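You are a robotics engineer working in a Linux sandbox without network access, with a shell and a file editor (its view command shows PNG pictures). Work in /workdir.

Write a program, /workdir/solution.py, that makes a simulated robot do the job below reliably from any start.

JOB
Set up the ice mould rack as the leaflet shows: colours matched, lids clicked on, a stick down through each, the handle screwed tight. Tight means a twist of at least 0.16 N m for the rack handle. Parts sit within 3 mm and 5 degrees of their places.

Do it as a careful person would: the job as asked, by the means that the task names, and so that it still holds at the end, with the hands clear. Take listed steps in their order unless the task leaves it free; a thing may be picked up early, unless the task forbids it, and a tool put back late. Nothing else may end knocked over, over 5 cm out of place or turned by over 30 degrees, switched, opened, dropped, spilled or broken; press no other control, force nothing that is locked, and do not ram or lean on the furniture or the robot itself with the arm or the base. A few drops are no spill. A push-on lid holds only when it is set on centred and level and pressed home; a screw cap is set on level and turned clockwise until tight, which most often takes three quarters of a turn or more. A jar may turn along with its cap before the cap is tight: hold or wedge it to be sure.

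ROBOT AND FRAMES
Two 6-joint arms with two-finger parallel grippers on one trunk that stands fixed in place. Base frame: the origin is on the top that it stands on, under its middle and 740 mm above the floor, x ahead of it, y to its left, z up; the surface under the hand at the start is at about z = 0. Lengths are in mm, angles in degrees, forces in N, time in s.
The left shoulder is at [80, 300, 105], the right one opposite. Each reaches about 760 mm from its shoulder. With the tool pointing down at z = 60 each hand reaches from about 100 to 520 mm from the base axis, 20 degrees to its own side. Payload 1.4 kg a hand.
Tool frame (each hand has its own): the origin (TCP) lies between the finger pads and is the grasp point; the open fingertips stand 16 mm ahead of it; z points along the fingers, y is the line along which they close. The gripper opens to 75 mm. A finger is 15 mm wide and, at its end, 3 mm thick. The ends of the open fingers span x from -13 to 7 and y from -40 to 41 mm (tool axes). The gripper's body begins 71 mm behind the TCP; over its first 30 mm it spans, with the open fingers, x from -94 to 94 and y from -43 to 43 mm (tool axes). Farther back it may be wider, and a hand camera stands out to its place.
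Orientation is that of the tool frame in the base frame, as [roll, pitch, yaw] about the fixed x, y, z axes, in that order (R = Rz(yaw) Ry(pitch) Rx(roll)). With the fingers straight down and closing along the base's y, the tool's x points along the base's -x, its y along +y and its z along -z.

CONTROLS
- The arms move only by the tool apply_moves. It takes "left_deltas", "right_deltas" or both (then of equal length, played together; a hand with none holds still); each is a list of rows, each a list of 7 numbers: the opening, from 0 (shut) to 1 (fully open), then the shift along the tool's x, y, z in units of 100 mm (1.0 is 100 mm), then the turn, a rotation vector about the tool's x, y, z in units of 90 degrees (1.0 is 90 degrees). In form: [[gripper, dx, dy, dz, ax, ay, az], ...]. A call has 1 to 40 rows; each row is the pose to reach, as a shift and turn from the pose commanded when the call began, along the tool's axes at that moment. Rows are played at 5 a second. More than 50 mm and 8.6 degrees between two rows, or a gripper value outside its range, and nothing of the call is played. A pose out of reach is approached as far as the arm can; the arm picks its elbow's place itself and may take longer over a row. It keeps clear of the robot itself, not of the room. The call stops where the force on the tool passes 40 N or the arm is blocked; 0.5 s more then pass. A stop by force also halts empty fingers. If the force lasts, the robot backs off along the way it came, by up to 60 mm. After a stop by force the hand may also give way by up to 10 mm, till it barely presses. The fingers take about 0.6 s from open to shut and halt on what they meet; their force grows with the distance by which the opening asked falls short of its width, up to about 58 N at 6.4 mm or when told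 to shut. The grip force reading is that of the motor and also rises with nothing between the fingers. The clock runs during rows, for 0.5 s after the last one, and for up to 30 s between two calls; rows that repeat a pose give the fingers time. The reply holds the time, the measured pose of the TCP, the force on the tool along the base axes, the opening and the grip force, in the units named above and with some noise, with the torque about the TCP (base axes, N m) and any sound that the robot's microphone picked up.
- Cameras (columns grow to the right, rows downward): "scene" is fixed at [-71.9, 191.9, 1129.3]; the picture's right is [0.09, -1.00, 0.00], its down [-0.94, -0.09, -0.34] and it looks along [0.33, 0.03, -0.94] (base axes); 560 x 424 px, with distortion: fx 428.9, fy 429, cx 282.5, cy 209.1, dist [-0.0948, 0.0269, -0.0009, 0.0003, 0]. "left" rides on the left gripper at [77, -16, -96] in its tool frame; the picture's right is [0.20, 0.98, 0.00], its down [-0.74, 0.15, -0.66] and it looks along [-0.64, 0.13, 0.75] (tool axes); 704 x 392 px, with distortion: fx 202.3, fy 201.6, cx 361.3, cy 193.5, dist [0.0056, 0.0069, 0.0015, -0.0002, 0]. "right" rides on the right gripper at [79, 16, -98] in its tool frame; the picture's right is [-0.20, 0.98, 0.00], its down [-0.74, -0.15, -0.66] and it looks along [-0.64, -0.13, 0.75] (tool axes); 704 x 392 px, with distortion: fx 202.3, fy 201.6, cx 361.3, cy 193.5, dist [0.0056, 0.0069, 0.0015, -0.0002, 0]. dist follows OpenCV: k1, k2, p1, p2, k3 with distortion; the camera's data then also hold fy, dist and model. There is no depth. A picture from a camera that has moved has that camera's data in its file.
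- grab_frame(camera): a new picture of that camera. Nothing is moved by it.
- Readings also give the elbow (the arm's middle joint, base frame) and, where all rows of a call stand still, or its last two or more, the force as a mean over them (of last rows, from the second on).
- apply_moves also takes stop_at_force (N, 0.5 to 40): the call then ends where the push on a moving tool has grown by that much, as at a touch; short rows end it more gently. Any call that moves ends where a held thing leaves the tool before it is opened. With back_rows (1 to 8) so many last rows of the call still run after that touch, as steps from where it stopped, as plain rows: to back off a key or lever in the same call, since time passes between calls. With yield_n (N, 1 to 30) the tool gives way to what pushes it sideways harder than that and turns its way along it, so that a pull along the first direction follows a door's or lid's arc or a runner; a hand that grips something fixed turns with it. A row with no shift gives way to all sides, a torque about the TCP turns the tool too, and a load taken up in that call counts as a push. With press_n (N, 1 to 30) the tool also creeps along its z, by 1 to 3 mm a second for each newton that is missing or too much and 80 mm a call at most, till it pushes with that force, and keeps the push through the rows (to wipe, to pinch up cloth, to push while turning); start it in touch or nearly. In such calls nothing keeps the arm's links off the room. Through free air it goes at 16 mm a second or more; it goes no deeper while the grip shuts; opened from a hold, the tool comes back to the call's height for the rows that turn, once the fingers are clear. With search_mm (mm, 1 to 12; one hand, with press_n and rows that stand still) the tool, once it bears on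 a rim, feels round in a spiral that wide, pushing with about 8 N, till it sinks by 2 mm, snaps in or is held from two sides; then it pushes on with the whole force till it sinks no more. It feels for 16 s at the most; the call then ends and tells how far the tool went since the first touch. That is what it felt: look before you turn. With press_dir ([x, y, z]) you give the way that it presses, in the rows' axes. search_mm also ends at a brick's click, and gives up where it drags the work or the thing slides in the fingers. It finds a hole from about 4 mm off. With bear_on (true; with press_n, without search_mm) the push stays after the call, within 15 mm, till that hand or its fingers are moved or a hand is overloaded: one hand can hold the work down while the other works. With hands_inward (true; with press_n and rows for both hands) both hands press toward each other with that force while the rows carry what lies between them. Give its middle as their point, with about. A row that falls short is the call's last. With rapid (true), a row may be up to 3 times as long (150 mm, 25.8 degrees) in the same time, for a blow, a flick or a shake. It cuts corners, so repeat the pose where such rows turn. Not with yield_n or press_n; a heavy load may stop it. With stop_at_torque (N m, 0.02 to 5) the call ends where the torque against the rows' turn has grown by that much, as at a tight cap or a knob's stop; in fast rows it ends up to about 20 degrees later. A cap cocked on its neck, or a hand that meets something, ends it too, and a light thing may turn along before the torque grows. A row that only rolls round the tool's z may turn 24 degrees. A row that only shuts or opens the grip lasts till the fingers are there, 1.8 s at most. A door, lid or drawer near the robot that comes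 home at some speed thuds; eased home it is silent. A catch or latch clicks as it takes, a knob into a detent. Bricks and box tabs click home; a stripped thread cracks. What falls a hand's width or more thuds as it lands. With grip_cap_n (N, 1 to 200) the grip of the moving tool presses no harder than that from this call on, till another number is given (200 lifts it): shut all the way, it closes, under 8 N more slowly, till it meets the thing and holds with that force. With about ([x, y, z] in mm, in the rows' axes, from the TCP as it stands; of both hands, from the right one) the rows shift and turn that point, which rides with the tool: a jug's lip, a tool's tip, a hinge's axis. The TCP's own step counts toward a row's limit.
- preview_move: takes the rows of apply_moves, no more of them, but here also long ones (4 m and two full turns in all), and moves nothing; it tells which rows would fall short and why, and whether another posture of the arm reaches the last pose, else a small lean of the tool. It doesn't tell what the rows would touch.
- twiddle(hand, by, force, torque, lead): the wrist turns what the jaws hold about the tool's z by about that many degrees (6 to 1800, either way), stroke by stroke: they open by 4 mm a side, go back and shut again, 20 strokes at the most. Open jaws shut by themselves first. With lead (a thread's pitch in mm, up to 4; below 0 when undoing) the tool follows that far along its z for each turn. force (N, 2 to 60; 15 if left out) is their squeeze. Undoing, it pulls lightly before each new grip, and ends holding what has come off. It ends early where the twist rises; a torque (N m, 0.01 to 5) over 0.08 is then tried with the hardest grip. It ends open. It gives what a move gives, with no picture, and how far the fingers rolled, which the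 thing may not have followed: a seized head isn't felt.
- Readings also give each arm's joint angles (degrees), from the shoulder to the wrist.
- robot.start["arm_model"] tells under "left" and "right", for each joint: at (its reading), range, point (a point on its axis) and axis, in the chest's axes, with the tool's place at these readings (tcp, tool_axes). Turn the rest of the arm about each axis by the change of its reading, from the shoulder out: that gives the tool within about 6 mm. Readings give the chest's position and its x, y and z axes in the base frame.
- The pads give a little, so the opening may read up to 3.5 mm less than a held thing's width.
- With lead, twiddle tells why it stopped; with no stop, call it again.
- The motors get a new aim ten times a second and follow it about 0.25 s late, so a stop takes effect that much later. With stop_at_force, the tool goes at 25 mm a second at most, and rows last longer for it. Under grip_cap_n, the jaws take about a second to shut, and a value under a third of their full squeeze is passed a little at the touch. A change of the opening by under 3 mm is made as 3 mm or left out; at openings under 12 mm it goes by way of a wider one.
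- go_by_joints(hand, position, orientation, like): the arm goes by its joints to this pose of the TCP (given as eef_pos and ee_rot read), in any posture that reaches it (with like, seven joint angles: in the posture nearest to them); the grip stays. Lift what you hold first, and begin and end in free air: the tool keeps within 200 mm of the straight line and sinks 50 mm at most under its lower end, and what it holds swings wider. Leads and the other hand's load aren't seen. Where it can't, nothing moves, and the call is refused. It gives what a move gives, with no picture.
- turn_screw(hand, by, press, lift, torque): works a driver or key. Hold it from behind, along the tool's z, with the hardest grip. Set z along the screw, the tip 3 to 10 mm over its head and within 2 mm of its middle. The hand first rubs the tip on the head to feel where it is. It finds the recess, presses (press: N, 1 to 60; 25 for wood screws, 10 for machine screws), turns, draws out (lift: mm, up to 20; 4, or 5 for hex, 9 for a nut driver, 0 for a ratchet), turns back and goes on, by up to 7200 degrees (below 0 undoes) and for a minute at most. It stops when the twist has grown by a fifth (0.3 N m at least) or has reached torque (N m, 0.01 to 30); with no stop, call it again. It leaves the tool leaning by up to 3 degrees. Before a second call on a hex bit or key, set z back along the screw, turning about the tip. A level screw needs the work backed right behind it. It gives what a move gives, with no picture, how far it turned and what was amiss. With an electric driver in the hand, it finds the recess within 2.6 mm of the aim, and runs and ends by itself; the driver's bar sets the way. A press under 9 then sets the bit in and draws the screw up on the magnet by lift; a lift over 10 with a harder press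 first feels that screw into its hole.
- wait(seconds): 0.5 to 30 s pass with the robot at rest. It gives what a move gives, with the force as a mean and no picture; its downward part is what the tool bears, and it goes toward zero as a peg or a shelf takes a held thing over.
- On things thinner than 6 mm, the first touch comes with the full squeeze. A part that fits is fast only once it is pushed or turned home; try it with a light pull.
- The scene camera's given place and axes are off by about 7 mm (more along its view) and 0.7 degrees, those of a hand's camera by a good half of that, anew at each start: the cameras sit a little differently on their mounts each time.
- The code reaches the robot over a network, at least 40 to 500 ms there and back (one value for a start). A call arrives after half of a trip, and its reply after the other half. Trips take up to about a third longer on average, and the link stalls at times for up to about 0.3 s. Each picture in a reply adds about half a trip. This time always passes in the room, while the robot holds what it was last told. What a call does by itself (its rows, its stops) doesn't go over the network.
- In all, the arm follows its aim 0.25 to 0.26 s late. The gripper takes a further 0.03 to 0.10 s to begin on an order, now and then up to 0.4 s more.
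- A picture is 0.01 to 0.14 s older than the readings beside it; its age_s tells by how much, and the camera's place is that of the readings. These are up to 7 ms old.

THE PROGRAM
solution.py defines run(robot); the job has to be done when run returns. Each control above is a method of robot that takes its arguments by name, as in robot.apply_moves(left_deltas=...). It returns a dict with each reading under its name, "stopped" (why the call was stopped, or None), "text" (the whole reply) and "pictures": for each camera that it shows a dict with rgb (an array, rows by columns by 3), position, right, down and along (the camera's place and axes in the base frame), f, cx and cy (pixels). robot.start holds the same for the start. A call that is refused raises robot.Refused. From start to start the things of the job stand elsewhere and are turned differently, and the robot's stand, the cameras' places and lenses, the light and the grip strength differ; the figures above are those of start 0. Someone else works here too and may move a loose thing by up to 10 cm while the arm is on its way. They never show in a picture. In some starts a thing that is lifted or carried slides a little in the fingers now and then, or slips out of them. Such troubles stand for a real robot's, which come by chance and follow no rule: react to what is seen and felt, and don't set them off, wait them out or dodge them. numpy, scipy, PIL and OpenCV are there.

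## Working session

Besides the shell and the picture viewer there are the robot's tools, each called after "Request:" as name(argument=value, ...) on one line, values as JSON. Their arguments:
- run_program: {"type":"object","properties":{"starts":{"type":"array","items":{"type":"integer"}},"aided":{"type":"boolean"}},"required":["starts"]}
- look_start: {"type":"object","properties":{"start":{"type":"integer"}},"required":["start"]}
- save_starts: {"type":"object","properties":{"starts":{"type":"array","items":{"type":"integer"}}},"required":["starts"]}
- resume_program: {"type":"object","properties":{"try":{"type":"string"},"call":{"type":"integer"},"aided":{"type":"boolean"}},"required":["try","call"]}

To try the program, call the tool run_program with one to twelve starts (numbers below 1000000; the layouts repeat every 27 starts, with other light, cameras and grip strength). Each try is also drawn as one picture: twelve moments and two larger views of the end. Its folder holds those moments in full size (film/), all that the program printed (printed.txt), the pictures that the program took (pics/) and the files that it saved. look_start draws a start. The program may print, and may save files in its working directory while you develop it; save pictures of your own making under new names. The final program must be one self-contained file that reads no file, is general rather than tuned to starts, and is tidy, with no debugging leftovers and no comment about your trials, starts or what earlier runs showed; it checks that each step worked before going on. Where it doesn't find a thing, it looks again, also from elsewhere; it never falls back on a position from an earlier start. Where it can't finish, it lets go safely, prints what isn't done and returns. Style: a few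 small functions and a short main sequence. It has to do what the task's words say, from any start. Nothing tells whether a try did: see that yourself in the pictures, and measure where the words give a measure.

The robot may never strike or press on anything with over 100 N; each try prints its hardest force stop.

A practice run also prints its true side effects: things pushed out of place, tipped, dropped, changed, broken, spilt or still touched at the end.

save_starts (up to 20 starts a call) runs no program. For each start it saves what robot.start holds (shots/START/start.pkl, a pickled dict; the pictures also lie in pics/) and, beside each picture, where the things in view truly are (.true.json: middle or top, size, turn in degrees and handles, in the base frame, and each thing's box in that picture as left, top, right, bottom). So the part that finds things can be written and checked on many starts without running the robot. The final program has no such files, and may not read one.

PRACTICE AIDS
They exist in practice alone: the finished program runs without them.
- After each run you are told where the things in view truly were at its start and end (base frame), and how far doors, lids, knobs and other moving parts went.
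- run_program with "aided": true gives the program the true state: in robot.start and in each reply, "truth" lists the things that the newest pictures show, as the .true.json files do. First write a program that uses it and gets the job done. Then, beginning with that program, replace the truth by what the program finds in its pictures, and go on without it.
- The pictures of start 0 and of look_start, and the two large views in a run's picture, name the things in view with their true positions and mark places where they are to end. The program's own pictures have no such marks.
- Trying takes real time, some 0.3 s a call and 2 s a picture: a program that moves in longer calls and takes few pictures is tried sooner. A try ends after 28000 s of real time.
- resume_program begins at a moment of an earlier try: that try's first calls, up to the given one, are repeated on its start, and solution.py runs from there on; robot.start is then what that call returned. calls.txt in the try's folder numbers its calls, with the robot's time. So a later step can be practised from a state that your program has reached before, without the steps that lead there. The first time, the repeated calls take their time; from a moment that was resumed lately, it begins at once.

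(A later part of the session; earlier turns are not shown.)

```bash
cd /workdir/dev; cat src/f_things.py src/g_find.py
```

```text
# ---------------------------------------------------------------- the things of the job

BOARD = 8.0  # the thickness of the boards on the table


class Thing:
    """Something whose shape is known. Its own origin is the middle of its foot, and z runs up through it."""

    centre, fewest = 0.0, 20  # the height of its middle; the fewest points of its edges that show it well

    def __init__(self, place, colour=None):
        self.place, self.colour = place, colour
        self.hole = None  # where in the rack it has been put
        self.others = None  # the obstacles that may hide it
        self.score, self.checked = 1.0, False  # how sure it is, and whether it has been seen from near by
        self.failures = []  # the tool poses that have failed with it

    def __str__(self):
        return COLOURS[self.colour] + type(self).__name__.lower()

    @classmethod
    def lying(cls, colour, middle, yaw=0.0, tilt=0.0):
        """One that has its middle here and leans by tilt toward yaw."""
        return cls(pose(spin(Z, yaw) @ spin(Y, tilt), middle) @ shift(0, 0, -cls.centre), colour)

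    @property
    def middle(self):
        return apply(self.place, self.centre * Z)

    @property
    def tilt(self):
        return tilt_of(self.place)

    def solids(self):
        return [(self.place, solid) for solid in self.bulk]

    def hidden(self, view, points):
        return np.zeros(len(points), bool) if self.others is None else self.others.hide(points, view.eye)

    def marks(self, view, place, reach):
        """Marks on its edges if it had this pose, and how many points of these are in view."""
        marks, step = (np.concatenate(column) for column in zip(*self.edges(view, place, reach)))
        step[self.hidden(view, apply(place, marks[:, :3]))] = np.nan
        return marks[step > 9], np.isfinite(step).sum()

    def refit(self, views, spread=None, reaches=(8, 5, 3, 2), pivot=None):
        """Moves its edges onto those in the pictures. The spread is for a shift and a turn in the pivot's axes."""
        pivot = shift(self.middle) if pivot is None else pivot
        x, relative = np.zeros(6), inv(pivot) @ self.place
        for reach in reaches:
            marks = [(view, found) for view in views if len(found := self.marks(view, self.place, reach)[0]) >= 4]
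            if marks:
                x = solve(lambda x: np.concatenate([misses(view, found, nudged(pivot, x) @ relative) for view, found in marks]),
                          self.freedom() if spread is None else spread, reach / 2, x, 2)
                self.place = nudged(pivot, x) @ relative

    def agreement(self, view):
        """The share of its visible edges that the picture has, when it may be shifted a little."""
        marks, count = self.marks(view, self.place, 3)
        off = misses(view, marks, self.place) - grid(*[np.arange(-2, 2.1, 0.5)] * 2).reshape(-1, 2) @ marks[:, 5:].T
        return ramp(abs(off) - 0.3 * view.scale(self.middle), 1.3, 0.5).sum(1).max() / max(count, self.fewest)

    def likeness(self, views):
        """How well the pictures that show its place agree that it is there, from 0 to 1; None if none does."""
        scores = [ramp(colouring, 0, 0.7) * self.agreement(view) for view in views if (colouring := self.colouring(view)) is not None]
        return np.mean(sorted(scores)[len(scores) // 3:]) if scores else None

    def silhouette(self, view, place, count):
        """The outlines of its convex pieces, without what lies within another piece."""
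        pieces = [outline(view, place, corners, count // (3 if n else 1)) for n, corners in enumerate(self.pieces)]
        points, uv, normal = (np.vstack(column) for column in zip(*pieces))
        keep = np.ones(len(uv), bool)
        for _, rim, out in pieces:
            if len(rim) and len(pieces) > 1:
                keep &= (uv @ out.T - (rim * out).sum(1)).max(1) > -0.5
        return points[keep], uv[keep], normal[keep]

    def tinted(self, view):
        return lambda rgb: np.dstack([rgb, 120 * view.tint(rgb, self.colour)])


class Plastic(Thing):
    """A mould or a lid."""

    def holes(self):
        return np.flatnonzero(Rack.hole_colours == self.colour)

    def edges(self, view, place, reach):
        """Steps along its silhouette, except where the rack has the same colour behind it, and along its rim."""
        points, uv, normal = self.silhouette(view, place, 64)
        marks, step = edge_marks(view, points, uv, normal, reach, self.tinted(view) if reach > 2 else None)
        if self.hole is not None:
            step[view.tint(view.colours(uv + normal * (reach + 1)), self.colour) > 0.4] = np.nan
        yield marks, step
        radius, height, sign = self.rim
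        eye = unit(apply(inv(place), view.eye) - height * Z)
        points, uv, normal = outline(view, place, circle(radius, height, 64), 48)
        keep = (eye[2] > 0.25) & ((points @ unit(eye * (1, 1, 0)) > 0.3 * radius) | (sign < 0 and reach <= 3))
        marks, step = edge_marks(view, points[keep], uv[keep], normal[keep], reach, brightness, sign)
        yield marks, 1.7 * step

    def colouring(self, view):
        """How much more its inside has its colour than its surroundings do; None if too little of it is in view."""
        points, uv, normal = outline(view, self.place, self.pieces[0][::2], 24)
        seen = ~self.hidden(view, apply(self.place, points))
        if seen.sum() < 8:
            return None
        inward = (uv[seen].mean(0) - uv[seen]) * np.array([0.2, 0.55])[:, None, None]
        *inside, around = view.tint(view.colours(uv[seen] + np.r_[inward, [normal[seen] * (1.5 + 2 * view.scale(self.middle))]]), self.colour)
        if np.isfinite(inside).sum() < 16:
            return None
        return np.nanmean(inside) - (self.hole is None) * np.nansum(around) / max(np.isfinite(around).sum(), 1)


class Mould(Plastic):
    centre, rim, seat, release, rises, squeeze = 37.0, (22.7, 70, -1), 6.0, 8.0, (25, 54), 10
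    pieces = [np.r_[circle(17.5, 0, 64), circle(24.5, 70, 64)]]
    bulk = [(0, 0, 17.5, 24.5, 0, 70)]
    balls = beads((0, 0, 14, 22), (0, 0, 58, 28), count=2)
    grasps = ([Grasp(pinch(62, 6, lean), ANY_WAY, 48, 66, abs(lean) / 15) for lean in range(-60, 61, 12)]
              + [Grasp(pinch(50, 10, side * lean), ANY_WAY, 45, 66, lean / 15) for lean in (72, 85, 100, 115, 130) for side in (-1, 1)])

    def rests(self, spot, azimuth):
        """How it can be left on a spot of the table: standing, or lying with its mouth sideways or toward the arm."""
        return [shift(spot)] + [self.lying(None, spot + 21 * Z, azimuth + yaw, 84.5).place for yaw in (95, 180, -95)]

    def freedom(self):
        return [20, 20, 4, 0.3, 0.3, 0.01] if self.tilt < 10 else [20, 20, 4, 6, 6, 12]


class Lid(Plastic):
    """A plug, a disc over it, and on that a boss with a funnel to the slot, which lies along x."""

    centre, rim, seat, release, rises, squeeze = 12.0, (27.5, 14, 1), 68.5, 68.5, (25, 26), 20
    height = 25.0
    pieces = [drum(27.5, 8, 14), box((-10.5, -5.7, 14), (10.5, 5.7, height))]
    bulk = [(0, 0, 27.5, 27.5, 3, 13), (10, 5.5, 0, 0, 13, height)]
    balls = np.c_[circle(21, 8, 10), np.full(10, 9)]
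    grasps = [Grasp(pinch(15 + abs(lean) / 10, 16, lean, turn), EITHER_WAY, width, width + 20, abs(lean) / 10 + turn / 60)
              for lean in range(-40, 31, 10) for turn, width in ((0, 11.5), (90, 21))]

    def rests(self, spot, azimuth):
        return [level_pose(*spot[:2], yaw, spot[2]) for yaw in (0, 45, 90, 135)]

    def freedom(self):
        return [20, 20, 4, 4, 4, 0.01]

    def slot(self, views, turns=range(0, 180, 5), reach=3.0):
        """Its pose, turned and shifted so that the boss's top is brighter than the funnel and the surroundings."""
        def frame(half_length, half_width, z):
            return np.r_[grid(np.linspace(-half_length, half_length, 7), (-half_width, half_width), [z]).reshape(-1, 3),
                         grid((-half_length, half_length), (-half_width / 3, half_width / 3), [z]).reshape(-1, 3)]
        zones = np.r_[frame(5, 0.7, self.height - 2), frame(9, 4.6, self.height), frame(12.2, 7.4, self.height)]
        weights = np.repeat([-1, 1.6, -0.6], len(zones) // 3)
        places = self.place @ pose(spin(Z, np.array(turns))[:, None], grid(*[np.linspace(-reach, reach, 9)] * 2, [0]).reshape(-1, 3))
        scores = [np.nan_to_num(np.log(brightness(view.at(apply(places, zones))) + 10) @ weights) for view in views]
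        turn = sum(score.max(1) for score in scores).argmax()
        return places[turn, scores[0][turn].argmax()]


class Stick(Thing):
    """Its width lies along x."""

    centre, fewest, seat, release, rises, squeeze = 57.0, 6, 9.0, 66.0, (34, 37), 20
    length = 114.0
    spine = np.outer(np.arange(5, 111, 3), Z)
    bulk = [(5, 1, 0, 0, 0, length)]
    balls = beads((0, 0, 4, 6), (0, 0, 110, 6), count=10)
    grasps = [Grasp(pinch(height, 8, lean), EITHER_WAY, 2, 24, abs(lean) / 20 + abs(height - 58) / 20)
              for lean in range(-60, 61, 10) for height in (48, 58, 72, 90)]

    def holes(self):
        return range(6)

    def rests(self, spot, azimuth):
        return []

    def freedom(self):
        return [10, 10, 1.5, 0.5, 0.5, 0.01]

    def edges(self, view, place, reach):
        """The strip along its middle line, and steps at its two ends."""
        points, uv, normal = line(view, place, self.spine, Z)
        half = sum(abs(((view.project(apply(place, points + side)) - uv) * normal).sum(1, keepdims=True)) for side in (5 * X, Y))
        yield edge_marks(view, points, uv, normal, reach, half=np.maximum(half, 1.2))
        points, uv, normal = line(view, place, np.repeat([0 * Z, self.length * Z], 3, 0), Z)
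        yield edge_marks(view, points, uv, normal[:, ::-1] * (1, -1), reach)

    def colouring(self, view):
        points = apply(self.place, self.spine)
        pale = view.tint(view.at(points[~self.hidden(view, points)]), PALE)
        return np.nanmean(pale) if np.isfinite(pale).sum() >= 4 else None


class Handle(Thing):
    """A steel socket, a rod and a black knob, which counts as its middle."""

    centre, seat, release, rises, squeeze = 105.0, 50.0, 56.0, (30, 20), 25
    pieces = [drum(16, 94, 116), drum(6.5, 0, 19), drum(4, 19, 94)]
    bulk = [(0, 0, 7, 5, 0, 94), (0, 0, 16, 16, 94, 116)]
    balls = np.r_[beads((0, 0, 6, 9), (0, 0, 88, 7), count=7), [(0, 0, centre, 19)]]
    grasps = [Grasp(pinch(105, 8, lean), ANY_WAY, 31, 52, abs(lean) / 15) for lean in (-30, -40, -50, -60, -70, -80, -88, -105, 50, 70, 88, 105)]

    def holes(self):
        return [6]

    def rests(self, spot, azimuth):
        return [self.lying(None, spot + 15 * Z + spin(Z, yaw) @ (45 * X), yaw, 85).place for yaw in azimuth + np.array([130, 180, 230])]

    def freedom(self):
        return [20, 20, 4, 3, 3, 12]

    def edges(self, view, place, reach):
        yield edge_marks(view, *self.silhouette(view, place, 60), reach, self.tinted(view))

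    @staticmethod
    def rod_scores(view, places):
        """For each of these poses, how much of the rod is grey with wood to both sides of it; NaN if it is out of view."""
        axis = apply(places, np.outer(np.arange(5, 88, 6), Z))
        aside = 11 * unit(np.cross(axis - view.eye, places[..., None, :3, 2]))
        scores = greyness(view.at(axis)) * np.sqrt(view.woodiness(view.at(axis - aside)) * view.woodiness(view.at(axis + aside)))
        seen = np.isfinite(scores).sum(-1)
        return np.where(seen > 7, np.nansum(scores, -1) / np.maximum(seen, 1), np.nan)

    def colouring(self, view):
        score = self.rod_scores(view, self.place) * greyness(view.at(self.middle + circle(7, n=6))).mean()
        return score if np.isfinite(score) else None


class Holder(Thing):
    """The block in which the sticks stand in a row along x, on a board."""

    slots = np.arange(-2.5, 3) * 36
    bulk = [(112, 14, 0, 0, -BOARD, 30)]


class Rack(Thing):
    """Its y runs from the green holes to the purple ones."""

    centre, fewest, stud_top = 48.0, 60, 62.0
    holes = np.array([[x, y, 48.0] for y in (76, 0, -76) for x in (46, -46)])
    hole_colours = np.repeat([PURPLE, ORANGE, GREEN], 2)
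    bulk = [(83, 118, 0, 0, 0, centre), (0, 0, 8, 5, centre, stud_top)]

    def seat_for(self, part, hole, z):
        """The pose of a part in this hole, or on the stud, with its foot so high."""
        return self.place @ level_pose(*np.r_[self.holes, [Z]][hole, :2], 90, z)

    def freedom(self):
        return [8, 8, 1.5, 0.01, 0.01, 2]

    def edges(self, view, place, reach):
        """Steps in colourfulness at both edges of the rings round its holes."""
        for hole, colour in zip(self.holes, self.hole_colours):
            for radius, side in ((30.7, 1), (23.2, -1)):
                points, uv, normal = outline(view, place, hole + circle(radius, n=96))
                marks, step = edge_marks(view, points, uv, normal * side, reach, chroma, 1)
                yield marks, step * (hue(view.colours(marks[:, 3:5] - 1.5 * marks[:, 5:]), colour) > 0.5)

    def colouring(self, view):
        return 1.0


# ---------------------------------------------------------------- finding things

def search_rack(view, tops):
    """The likeliest rack pose in a picture and its score; tops is the height of what each hole holds, or 0."""
    cell = 4
    radius = np.hypot(*np.mgrid[-11:12, -11:12]) * cell
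    table = grid(range(20, 620, cell), range(-420, 580, cell), [0])[:, :, 0]
    above = {z: view.at(table + (z or Rack.centre) * Z) for z in {0, *tops}}
    bare = np.array([(0, 38, 0), (0, -38, 0), (0, 105, 0), (0, -105, 0), (74, 38, 0), (74, -38, 0), (-74, 38, 0), (-74, -38, 0)])

    def match(z, colour):
        inside, around = (radius <= 27, radius > 33) if z else ((radius >= 22) & (radius <= 32), radius > 38)
        found = np.float32(np.nan_to_num(view.tint(above[z], colour) if z else hue(above[z], colour)))
        return cv2.GaussianBlur(cv2.filter2D(found, -1, inside / inside.sum() - around / around.sum()), (0, 0), 1)

    maps = [match(z, colour) for z, colour in zip(tops, Rack.hole_colours)]
    maps += [cv2.GaussianBlur(np.nan_to_num(2 * greyness(above[0]) - 1), (0, 0), 1.5)] * len(bare)
    best = (-9, None)
    for yaw in range(-45, 46, 3):
        steps = np.round(apply(level_pose(0, 0, yaw), np.r_[Rack.holes, bare])[:, :2] / cell).astype(int)
        each = np.array([np.roll(found, -step, (0, 1)) for found, step in zip(maps, steps)])
        score = each[:6].mean(0) + np.maximum(each[0:6:2], each[1:6:2]).min(0) + 0.4 * each[6:].mean(0)
        at = np.unravel_index(score.argmax(), score.shape)
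        best = max(best, (score[at], level_pose(*table[at][:2], yaw)), key=lambda found: found[0])
    return best


def sight_rack(view, place, slop):
    """The empty rack's pose as one picture shows it when the camera's aim may be off by slop degrees, or None."""
    probes = np.array([Rack.holes[:, None] + circle(radius, n=20) for radius in (27, 34, 18)]).reshape(-1, 3)
    for step, count in ((1.2, int(slop / 1.2)), (0.4, 2)):
        turns = [rot([a * step, b * step, 0]) for a in range(-count, count + 1) for b in range(-count, count + 1)]
        places = view.camera @ pose(turns) @ inv(view.camera) @ place
        seen = view.at(apply(places, probes)).reshape(len(places), 3, 3, -1, 3)
        place = places[(sum(np.nansum(hue(seen[:, :, colour], colour), -1) for colour in range(3)) @ [1, -0.5, -0.5]).argmax()]
    rack = Rack(place)
    rack.refit([view], [20, 20, 20, 5, 5, 5], (6, 5, 4, 3, 2, 2))
    marks = rack.marks(view, rack.place, 2)[0]
    marks = marks[abs(misses(view, marks, rack.place)) < 0.8]
    return rack.place if len(marks) > 130 and len(np.unique(np.round(marks[:, 1] / 76))) == 3 else None


def search_holder(views, slots):
    """The likeliest pose of the holder that has sticks at these slots: pale strips that stand out from what is behind them."""
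    cell = 3
    table = grid(range(150, 560, cell), range(-500, 500, cell), [0])[:, :, 0]
    votes, seen = np.zeros((2, *table.shape[:2]))
    for view in views:
        near = np.linalg.norm(table - view.eye, axis=-1) < 520
        aside = 9 * unit(np.cross(table[near] - view.eye, Z))
        for z in (75, 95, 112):
            middle, *flanks = (view.at(table[near] + z * Z + side * aside) for side in (0, -1, 1))
            contrast = np.min([np.linalg.norm(middle - flank, axis=-1) for flank in flanks], 0)
            votes[near] += np.nan_to_num(view.tint(middle, PALE) * ramp(contrast, 10, 40))
            seen[near] += np.isfinite(contrast)
    votes = cv2.GaussianBlur(votes / (seen + 6), (0, 0), 0.7)
    best = (-1, None)
    for yaw in range(50, 131):
        steps = np.round(np.outer(slots, spin(Z, yaw)[:2, 0]) / cell).astype(int)
        score = sum(np.roll(votes, -step, (0, 1)) for step in steps) * (1 - abs(yaw - 90) / 1000)
        at = np.unravel_index(score.argmax(), score.shape)
        best = max(best, (score[at], level_pose(*table[at][:2], yaw, BOARD)), key=lambda found: found[0])
    return best[1]


def blobs(view, colour):
    """Patches as big as a part of this colour (for steel, as the handle's knob): middle, spot on the table, and share of wood round each."""
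    rgb = view.colours()
    mask = np.uint8(view.tint(rgb, colour) > 0.5)
    if colour == STEEL:
        mask = cv2.morphologyEx(mask * (brightness(rgb) < 0.6 * np.nanmedian(brightness(rgb))), cv2.MORPH_CLOSE, np.ones((5, 5)))
        mask = cv2.morphologyEx(mask, cv2.MORPH_OPEN, np.ones((5, 5)))
    _, _, stats, centres = cv2.connectedComponentsWithStats(mask, connectivity=4)
    low, high = (250, 4000) if colour == STEEL else (400, 12000)
    for centre, (_, _, width, height, area) in zip(centres[1:], stats[1:]):
        spot = view.on_level(centre, 25) if area > 50 else 9999 * X
        if -120 < spot[0] < 660 and abs(spot[1]) < 820 and low < area / view.scale(spot) ** 2 < high:
            around = view.woodiness(view.colours(centre + circle(0.6, n=24)[:, :2] * (width + 8, height + 8)))
            yield centre, spot, np.nansum(around) / max(np.isfinite(around).sum(), 8)


def guesses(view, colour, centre, floor):
    """The parts and poses that might explain a blob, on a floor of this height."""
    if colour == STEEL:
        knob = view.on_level(centre, floor + 15)
        handles = [Handle.lying(STEEL, knob, yaw, 88) for yaw in range(0, 360, 3)]
        return [handles[np.nan_to_num(Handle.rod_scores(view, np.array([handle.place for handle in handles]))).argmax()]]
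    poses = [(Lid, 12, 0, 0), (Mould, 37, 0, 0)] + [(Mould, 21, yaw, 85) for yaw in range(0, 360, 30)]
    poses += [(Mould, 32, yaw, 55) for yaw in range(0, 360, 60)]
    return [kind.lying(colour, view.on_level(centre, floor + z), yaw, tilt) for kind, z, yaw, tilt in poses]


def nearest_views(views, point, count):
    showing = [view for view in views if np.isfinite(view.at(point + circle(22, n=6))[:, 0]).sum() >= 4]
    return sorted(showing, key=lambda view: np.linalg.norm(view.eye - point))[:count]


def explain(views, view, parts, others):
    """Those of the guesses that look best in one picture, fitted to the nearest ones, each with its score."""
    ranked = sorted(((part.colouring(view) or 0, n) for n, part in enumerate(parts)), reverse=True)
    for part in [parts[n] for rank, (colouring, n) in enumerate(ranked) if colouring > 0.3 and (rank < 2 or parts[n].tilt < 1)]:
        near, part.others = nearest_views(views, part.middle, 4), others
        if np.median([part.colouring(other) or 0 for other in near + [view]]) > 0.15:
            part.refit(near)
            yield part.likeness(near) or 0, part


def find_parts(views, colours, others, wanted):
    """The moulds, lids and handles of these colours that the pictures show on the table at wanted spots, the surest first."""
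    found = []
    for colour in colours:
        seen = [(view, centre, spot) for view in views for centre, spot, wood in blobs(view, colour) if wood > 0.25 and wanted(spot)]
        for view, centre, spot in sorted(seen, key=lambda blob: np.linalg.norm(blob[0].eye - blob[2])):
            sure = [part.middle for score, part in found if part.colour == colour and score > 0.7]
            if not any(np.linalg.norm(view.project(point) - centre) < 22 * view.scale(spot) for point in sure):
                found += explain(views, view, guesses(view, colour, centre, BOARD / 2), others)
    kept = []
    for score, part in sorted(found, key=lambda one: -one[0]):
        if score > 0.3 and 2 < part.middle[2] < 55 and all(np.linalg.norm((part.middle - other.middle)[:2]) > 38 for other in kept):
            part.score = score
            kept.append(part)
    return kept
```

```bash
cd /workdir/dev; cat src/h_table.py src/k_scene.py src/l_survey.py src/m_ways.py
```

```text
class Table:
    """A map of the table: where its wood is bare, where boards lie, and how high the rest is."""

    CELL, CORNER, SIZE, LEVELS = 10, np.array([-150, -850, 4]), (90, 175), 8

    def __init__(self, views):
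        self.points = self.CORNER + self.CELL * grid(*map(range, (*self.SIZE, self.LEVELS)))
        wood, seen = np.zeros((2, *self.points.shape[:-1]))
        pale = np.zeros(self.SIZE)
        for view in views:
            near = np.linalg.norm(self.points[:, :, 0] - view.eye, axis=-1) < 600
            rgb = view.at(self.points[near])
            woody = view.woodiness(rgb)
            wood[near] += woody > 0.5
            seen[near] += np.isfinite(woody)
            pale[near] += view.tint(rgb[:, 0], PALE) > 0.5
        self.seen = seen[..., 0] > 0
        self.taken = np.cumprod((wood < 2) & (wood < 0.3 * seen), -1) > 0
        self.bare = self.seen & ~self.taken[..., 0]
        self.board = ndimage.median_filter(pale > 0.5 * wood[..., 0], 3)
        self.field = None

    def share_bare(self, points):
        cells = (points - self.CORNER)[..., :2] / self.CELL
        return ndimage.map_coordinates(np.float32(self.bare), np.moveaxis(cells, -1, 0), order=1).mean(-1)

    def leaflet(self, rack):
        """The leaflet as a solid. It leans back from a straight foot that faces the rack from behind it."""
        front, behind = (grid(depths, range(-165, 166, 15), [0]).reshape(-1, 3) for depths in ((-25, -8), (8, 25, 45)))
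        feet = pose(spin(Z, np.arange(-20, 21, 2))[:, None], rack[:3, 3] + grid(range(110, 380, 5), range(-160, 161, 20), [0]).reshape(-1, 3))
        score = self.share_bare(apply(feet, front)) - self.share_bare(apply(feet, behind))
        foot = feet[np.unravel_index(score.argmax(), score.shape)]
        across = np.arange(-330, 331, 10)
        covered = ndimage.uniform_filter1d(self.share_bare(apply(foot, grid([8, 16, 24], across, [0])[:, :, 0].swapaxes(0, 1))), 5) < 0.7
        runs = ndimage.label(covered | (abs(across) < 150))[0]
        low, high = across[runs == runs[len(runs) // 2]][[0, -1]]
        return foot @ pose(spin(Y, 13), (8, (low + high) / 2, 0)), (8, (high - low) / 2, 0, 0, 0, 330)

    def forget(self, known):
        """Leaves out of the clutter what stands at or near these obstacles."""
        self.taken[known.distance(self.points[:, :, 1], 40) < 32] = False
        clutter = self.taken & self.taken[..., 1:2]
        self.field = (ndimage.distance_transform_edt(~np.pad(clutter, ((0, 0), (0, 0), (0, 9)))) - 0.5) * self.CELL

    def distance(self, points):
        """How far each point is from the clutter."""
        cells = np.clip(np.round((points - self.CORNER) / self.CELL), 0, np.array(self.field.shape) - 1).astype(int)
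        return self.field[cells[..., 0], cells[..., 1], cells[..., 2]]

    def spots(self, known, radius):
        """Flat bare spots this wide that are clear of the known obstacles, the roomiest first and well apart."""
        room = np.maximum(*(ndimage.distance_transform_edt(self.bare & (self.board == board)) for board in (True, False))) * self.CELL
        room = np.minimum(room, known.distance(self.points[:, :, 1], 90) - 15)
        chosen = []
        for cell in sorted(map(tuple, np.argwhere(room > radius)), key=lambda cell: -room[cell]):
            spot = np.r_[self.points[cell][0, :2], BOARD * self.board[cell]]
            if all(np.linalg.norm(spot - other) > 55 for other in chosen):
                chosen.append(spot)
        return chosen


# ---------------------------------------------------------------- the scene

SURE = 0.55
UNSEEN = [(shift(0, 0, 0), (900, 1200, 0, 0, 0, 126)), (shift(600, 0, 0), (110, 1200, 0, 0, 0, 400))]


class Scene:
    """What is known of the arms and of the things on the table."""

    def __init__(self, robot):
        self.arms = [Arm(robot, "left"), Arm(robot, "right")]
        self.workers = []  # the arms whose errors are known
        self.fixed, self.things = MAST + UNSEEN, []
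        self.table = self.rack = self.holder = None

    def other(self, arm):
        return self.arms[arm is self.arms[0]]

    def nearest_arm(self, point):
        return min(self.workers, key=lambda arm: np.linalg.norm(point - arm.base))

    def loose(self, kinds=(Mould, Lid, Stick, Handle)):
        return [thing for thing in self.things if isinstance(thing, kinds) and thing.hole is None]

    def seated(self, kind=Thing):
        return {thing.hole: thing for thing in self.things if isinstance(thing, kind) and thing.hole is not None}

    def free_holes(self, part):
        return [hole for hole in part.holes() if hole not in self.seated(type(part))]

    def solids(self, *without):
        return self.fixed + [solid for thing in self.things if thing not in without for solid in thing.solids()]

    def obstacles(self, arm, *without):
        """What this arm has to keep clear of while the other one rests."""
        return Obstacles(self.solids(arm.held, *without) + self.other(arm).solids(), self.table)

    def park(self, arm):
        if abs(arm.q - arm.rest).max() > 3:
            arm.travel(arm.tool_at(arm.rest), self.obstacles(arm))

    def go(self, arm, T):
        self.park(self.other(arm))
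        arm.travel(T, self.obstacles(arm))

    def look_at(self, arm, point, R, distance=85):
        self.go(arm, viewpoint(arm, point, R, self.obstacles(arm), distance))
        return arm.look()

    def views_from(self, arm, tools):
        """Pictures from those of these tool poses that can be reached."""
        views = []
        for T in tools:
            with suppress(Trouble):
                self.go(arm, T)
                views.append(arm.look())
        return views

    def look_round(self, arm, point):
        """Pictures of a point's surroundings from high above, with the hand turned three ways."""
        if not arm.held:
            arm.fingers(0, 10)
        views = []
        for roll in (-80, 0, 80):
            with suppress(Trouble):
                views.append(self.look_at(arm, np.r_[point[:2], 40], leaning(heading(point - arm.base), 12, roll), 150))
        return views

    def examine(self, thing, views, *options):
        """Fits a thing to these pictures, and tells how well it matches them."""
        thing.others = Obstacles(self.solids(thing))
        before = thing.place
        thing.refit(views, *options)
        if thing is self.rack:
            thing.place, after = before, thing.place
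            self.move_rack(after)
        return thing.likeness(views) or 0

    def move_rack(self, place):
        for part in self.things:
            if part.hole is not None:
                part.place = place @ inv(self.rack.place) @ part.place
        self.rack.place = place

    def update_parts(self, views, colours, near=None):
        """Replaces the loose parts of these colours by those that the pictures show, everywhere or near one point."""
        def within(point):
            return near is None or np.linalg.norm((point - near)[:2]) < 150
        self.things = [thing for thing in self.things if not (thing.colour in colours and thing.hole is None and within(thing.middle))]
        known = Obstacles(self.solids())
        racked = Obstacles(self.rack.solids())
        self.things += find_parts(views, colours, known, lambda spot: within(spot) and racked.distance(spot, 9) > 0)
        self.table.forget(Obstacles(MAST + [solid for thing in self.things if thing.score > SURE for solid in thing.solids()]))

    def update_sticks(self, views):
        """Finds the holder, and the sticks that are left in it."""
        left = self.loose(Stick)
        slots = [apply(inv(self.holder.place), stick.middle)[0] for stick in left] if self.holder else Holder.slots
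        self.things = [thing for thing in self.things if thing not in (self.holder, *left)]
        self.holder = Holder(search_holder(views, slots), PALE)
        self.things += [self.holder] + [Stick(self.holder.place @ shift(slot * X), PALE) for slot in slots]


# ---------------------------------------------------------------- the first look round

def sweep(scene, arm, offset=0.0):
    """Pictures of all the table that this arm reaches."""
    arm.fingers(0, 10)
    azimuths = offset + (np.linspace(-75, 100, 6) if arm.hand == "left" else np.linspace(-40, 60, 4))
    return scene.views_from(arm, [arm.over(a, 230, 172, 5) for a in azimuths] + [arm.over(a, 300, 176, 9, 100) for a in azimuths[::-1]])


def poses_facing(arm, point, obstacles, count, seed):
    """Tool poses, as unlike as can be, from which the hand's camera sees a point well."""
    dice, n = np.random.default_rng(seed), 4000
    R = leaning(heading(point - arm.base) + dice.uniform(-25, 25, n), dice.uniform(0, 40, n), dice.uniform(-105, 105, n), dice.uniform(-25, 25, n))
    distance = dice.uniform(190, 460, n)
    seen_at = arm.mount()[:3, 3] + distance[:, None] * unit(np.c_[dice.uniform(-0.4, -0.15, n), dice.uniform(-0.3, 0.3, n), np.ones(n)])
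    tools = pose(R, point - (R @ seen_at[..., None])[..., 0])
    q = arm.joints_for(tools)
    good = np.flatnonzero(slack(q) > 4)[:700]
    good = good[arm.room(q[good], obstacles, arm.width) > 15]
    good = good[distance[good] < distance[good].min(initial=999) + 90]
    spread, chosen = q[good] / (15, 25, 25, 15, 15, 40), [0]
    for _ in range(min(count, len(good))):
        chosen.append(np.linalg.norm(spread[:, None] - spread[chosen], axis=-1).min(1).argmax())
    return [tools[n] for n in sorted(good[chosen[1:]], key=lambda n: q[n, 5])]


def fit_arm(arm, sightings, rack, rack_spread):
    """The arm's errors and the rack's pose for which all sightings show one level rack, and each one's miss in mm."""
    corners = box((-70, -100, Rack.centre), (70, 100, Rack.centre))[::2]
    seen = [apply(inv(view.camera) @ place, corners) for view, place in sightings]
    q = np.array([view.q for view, _ in sightings])

    def residuals(x):
        cameras = arm.tool_at(q, x[:-3]) @ arm.mount(x[:-3])
        return (apply(inv(cameras) @ rack @ level_pose(*x[-3:]), corners) - seen).ravel()
    spread, x = np.r_[arm.SPREAD, rack_spread], np.r_[arm.errors, 0, 0, 0]
    for scale in (20, 4, 1):
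        x = solve(residuals, spread, scale, x)
    return x[:-3], rack @ level_pose(*x[-3:]), np.linalg.norm(residuals(x).reshape(len(q), -1, 3), axis=-1).mean(1)


def adjust(arm, views, rack, known):
    """Sets the arm's errors from pictures of the empty rack, which is about here, and may be at a known pose. Gives its pose, or None."""
    for slop in (9, 2):
        sightings = [(view, place) for view in views if (place := sight_rack(view, rack, slop)) is not None]
        if len(sightings) < 5:
            return None
        errors, rack, off = fit_arm(arm, sightings, rack, [40, 40, 8])
        if np.sort(off)[-2] > 4:
            return None
        if known is not None and abs(gap(rack, known) / (14, 14, 1, 1, 1, 3)).max() < 1:
            errors, rack, _ = fit_arm(arm, sightings, known, [0.01] * 3)
        arm.errors = errors
        for view in views:
            view.place()
    return rack if sightings[-1][0] in views[-2:] else None


def calibrate(scene, arm, views, known):
    """Finds the arm's errors from pictures of the empty rack, which are added to the views. Gives the rack's pose, or None."""
    for attempt in range(4):
        rack = max((search_rack(view, [0] * 6) for view in views[-8 if attempt else 0:]), key=lambda found: found[0])[1]
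        rack = known if known is not None and not attempt else rack
        fresh = scene.views_from(arm, poses_facing(arm, apply(rack, Rack.centre * Z), scene.obstacles(arm), 8, attempt))
        views += fresh
        if (rack := adjust(arm, fresh, rack, known)) is not None:
            return rack
    return None


def survey(scene):
    """Calibrates the arms on the rack, and finds the things and the free room on the table."""
    for arm in scene.arms:
        arm.straight(shift(arm.tool[:3, 3] + (-10, 0, 45)) @ pose(leaning(arm.q[0], 12)))
    views, rack = [], None
    for arm in scene.arms:
        own = sweep(scene, arm)
        if (found := calibrate(scene, arm, own, rack)) is not None:
            views, rack = views + own, found
            scene.workers.append(arm)
    if rack is None:
        raise Trouble("the rack was not found")
    for view in views:
        view.place()
    scene.rack, scene.table = Rack(rack), Table(views)
    scene.fixed, scene.things = MAST + [scene.table.leaflet(rack)], [scene.rack]
    scene.update_sticks(views)
    scene.update_parts(views, (PURPLE, ORANGE, GREEN, STEEL))


# ---------------------------------------------------------------- what to take next, and where to put it

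STOP = 5.0  # the cost of setting a part down on its way


def reach(scene, arm, part, place, rise, grasps=None):
    """For each grasp of a part at this place, its cost and its best tool pose."""
    return accesses(arm, grasps or part.grasps, place, rise, scene.obstacles(arm, part), part.failures)


def grasp_costs(scene, part, places, rise):
    """The costs of each grasp by each arm for a part at each of these places."""
    return np.array([[reach(scene, arm, part, place, rise)[0] for arm in scene.workers] for place in places])


def homes(scene, part, holes):
    return [scene.rack.seat_for(part, hole, part.release) for hole in holes]


def stops(scene, part):
    """Places on the table where a part can be set down for another grip, and the cost of getting it home from each."""
    spots = scene.table.spots(Obstacles(scene.solids(part) + [solid for arm in scene.arms for solid in arm.solids()[3:5]]), 42)
    spots = [spot for spot in spots if 190 < np.linalg.norm((spot - scene.nearest_arm(spot).base)[:2]) < 480][:14]
    places = [place for spot in spots for place in part.rests(spot, heading(spot - scene.nearest_arm(spot).base))]
    if not places:
        return [], np.zeros((0, len(scene.workers), len(part.grasps))), np.zeros(0)
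    costs = grasp_costs(scene, part, places, part.rises[0])
    home = onward = grasp_costs(scene, part, homes(scene, part, scene.free_holes(part)), part.rises[1]).min(0)
    for _ in range(2):
        rest = STOP + (costs + onward).min((1, 2))
        onward = np.minimum(home, (costs + rest[:, None, None]).min(0))
    return places, costs, rest


def choose(scene, parts):
    """The part to take next, with the arm, the grasp and the hole for it. Holes that will be hard to get at later come first."""
    holes, kind = sorted({hole for part in parts for hole in scene.free_holes(part)}), type(parts[0])
    seats = [kind(scene.rack.seat_for(parts[0], hole, kind.seat)) for hole in holes]
    later = copy(scene)
    later.things = [thing for thing in scene.things if thing not in parts] + seats
    take, take_later = (np.array([grasp_costs(one, part, [part.place], kind.rises[0])[0] for part in parts]) for one in (scene, later))
    home, home_later = (np.array([grasp_costs(one, seat, homes(scene, seat, [hole]), kind.rises[1])[0] for seat, hole in zip(seats, holes)])
                        for one in (scene, later))
    loss = np.minimum(home_later, home + 6).clip(0, 99) - home.clip(0, 99)
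    unfit = np.array([[0 if hole in part.holes() else np.inf for hole in holes] for part in parts])[..., None, None]
    ways = []
    for n, m in zip(*linear_sum_assignment(np.minimum((take_later[:, None] + home + loss / 2 + unfit).min((2, 3)), 30))):
        total = take[n] + home[m] + unfit[n, m]
        arm, grasp = np.unravel_index(total.argmin(), total.shape)
        if np.isfinite(total.min()):
            wait = take[n, arm, grasp] - take_later[n, arm, grasp] - loss[m, arm, grasp] - 0.2 * home[m, arm, grasp]
            ways.append((wait + 0.3 * take[n, arm, grasp] - 2 * parts[n].checked, n, arm, grasp, holes[m]))
    for n in np.argsort(take.min((1, 2))):
        if not ways:
            _, costs, rest = stops(scene, parts[n])
            total = take[n] + (costs + rest[:, None, None]).min(0, initial=np.inf)
            ways += [(0, n, *np.unravel_index(total.argmin(), total.shape), None)] * int(np.isfinite(total.min()))
    if not ways:
        return None
    _, n, arm, grasp, hole = min(ways)
    return parts[n], scene.workers[arm], parts[n].grasps[grasp], hole


def destination(scene, arm, wanted):
    """Where the held part is to go: a hole, the wanted one if it can, or None; its pose there; and the tool's."""
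    part, holes = arm.held, scene.free_holes(arm.held)
    grasp = [Grasp(inv(arm.grip), part.grasps[0].turns, arm.width, arm.width + 16)]
    ways = [(*reach(scene, arm, part, place, part.rises[1], grasp), 3 * (hole != wanted), hole) for hole, place in zip(holes, homes(scene, part, holes))]
    if not any(np.isfinite(way[0]) for way in ways):
        places, _, rest = stops(scene, part)
        ways += [(*reach(scene, arm, part, place, part.rises[0], grasp), min(more, 99), None) for place, more in zip(places, rest)]
    cost, tools, _, hole = min(ways, key=lambda way: way[0] + way[2])
    if not np.isfinite(cost):
        raise Trouble(f"the {part} cannot be put anywhere with this grip")
    return hole, tools[0]
```

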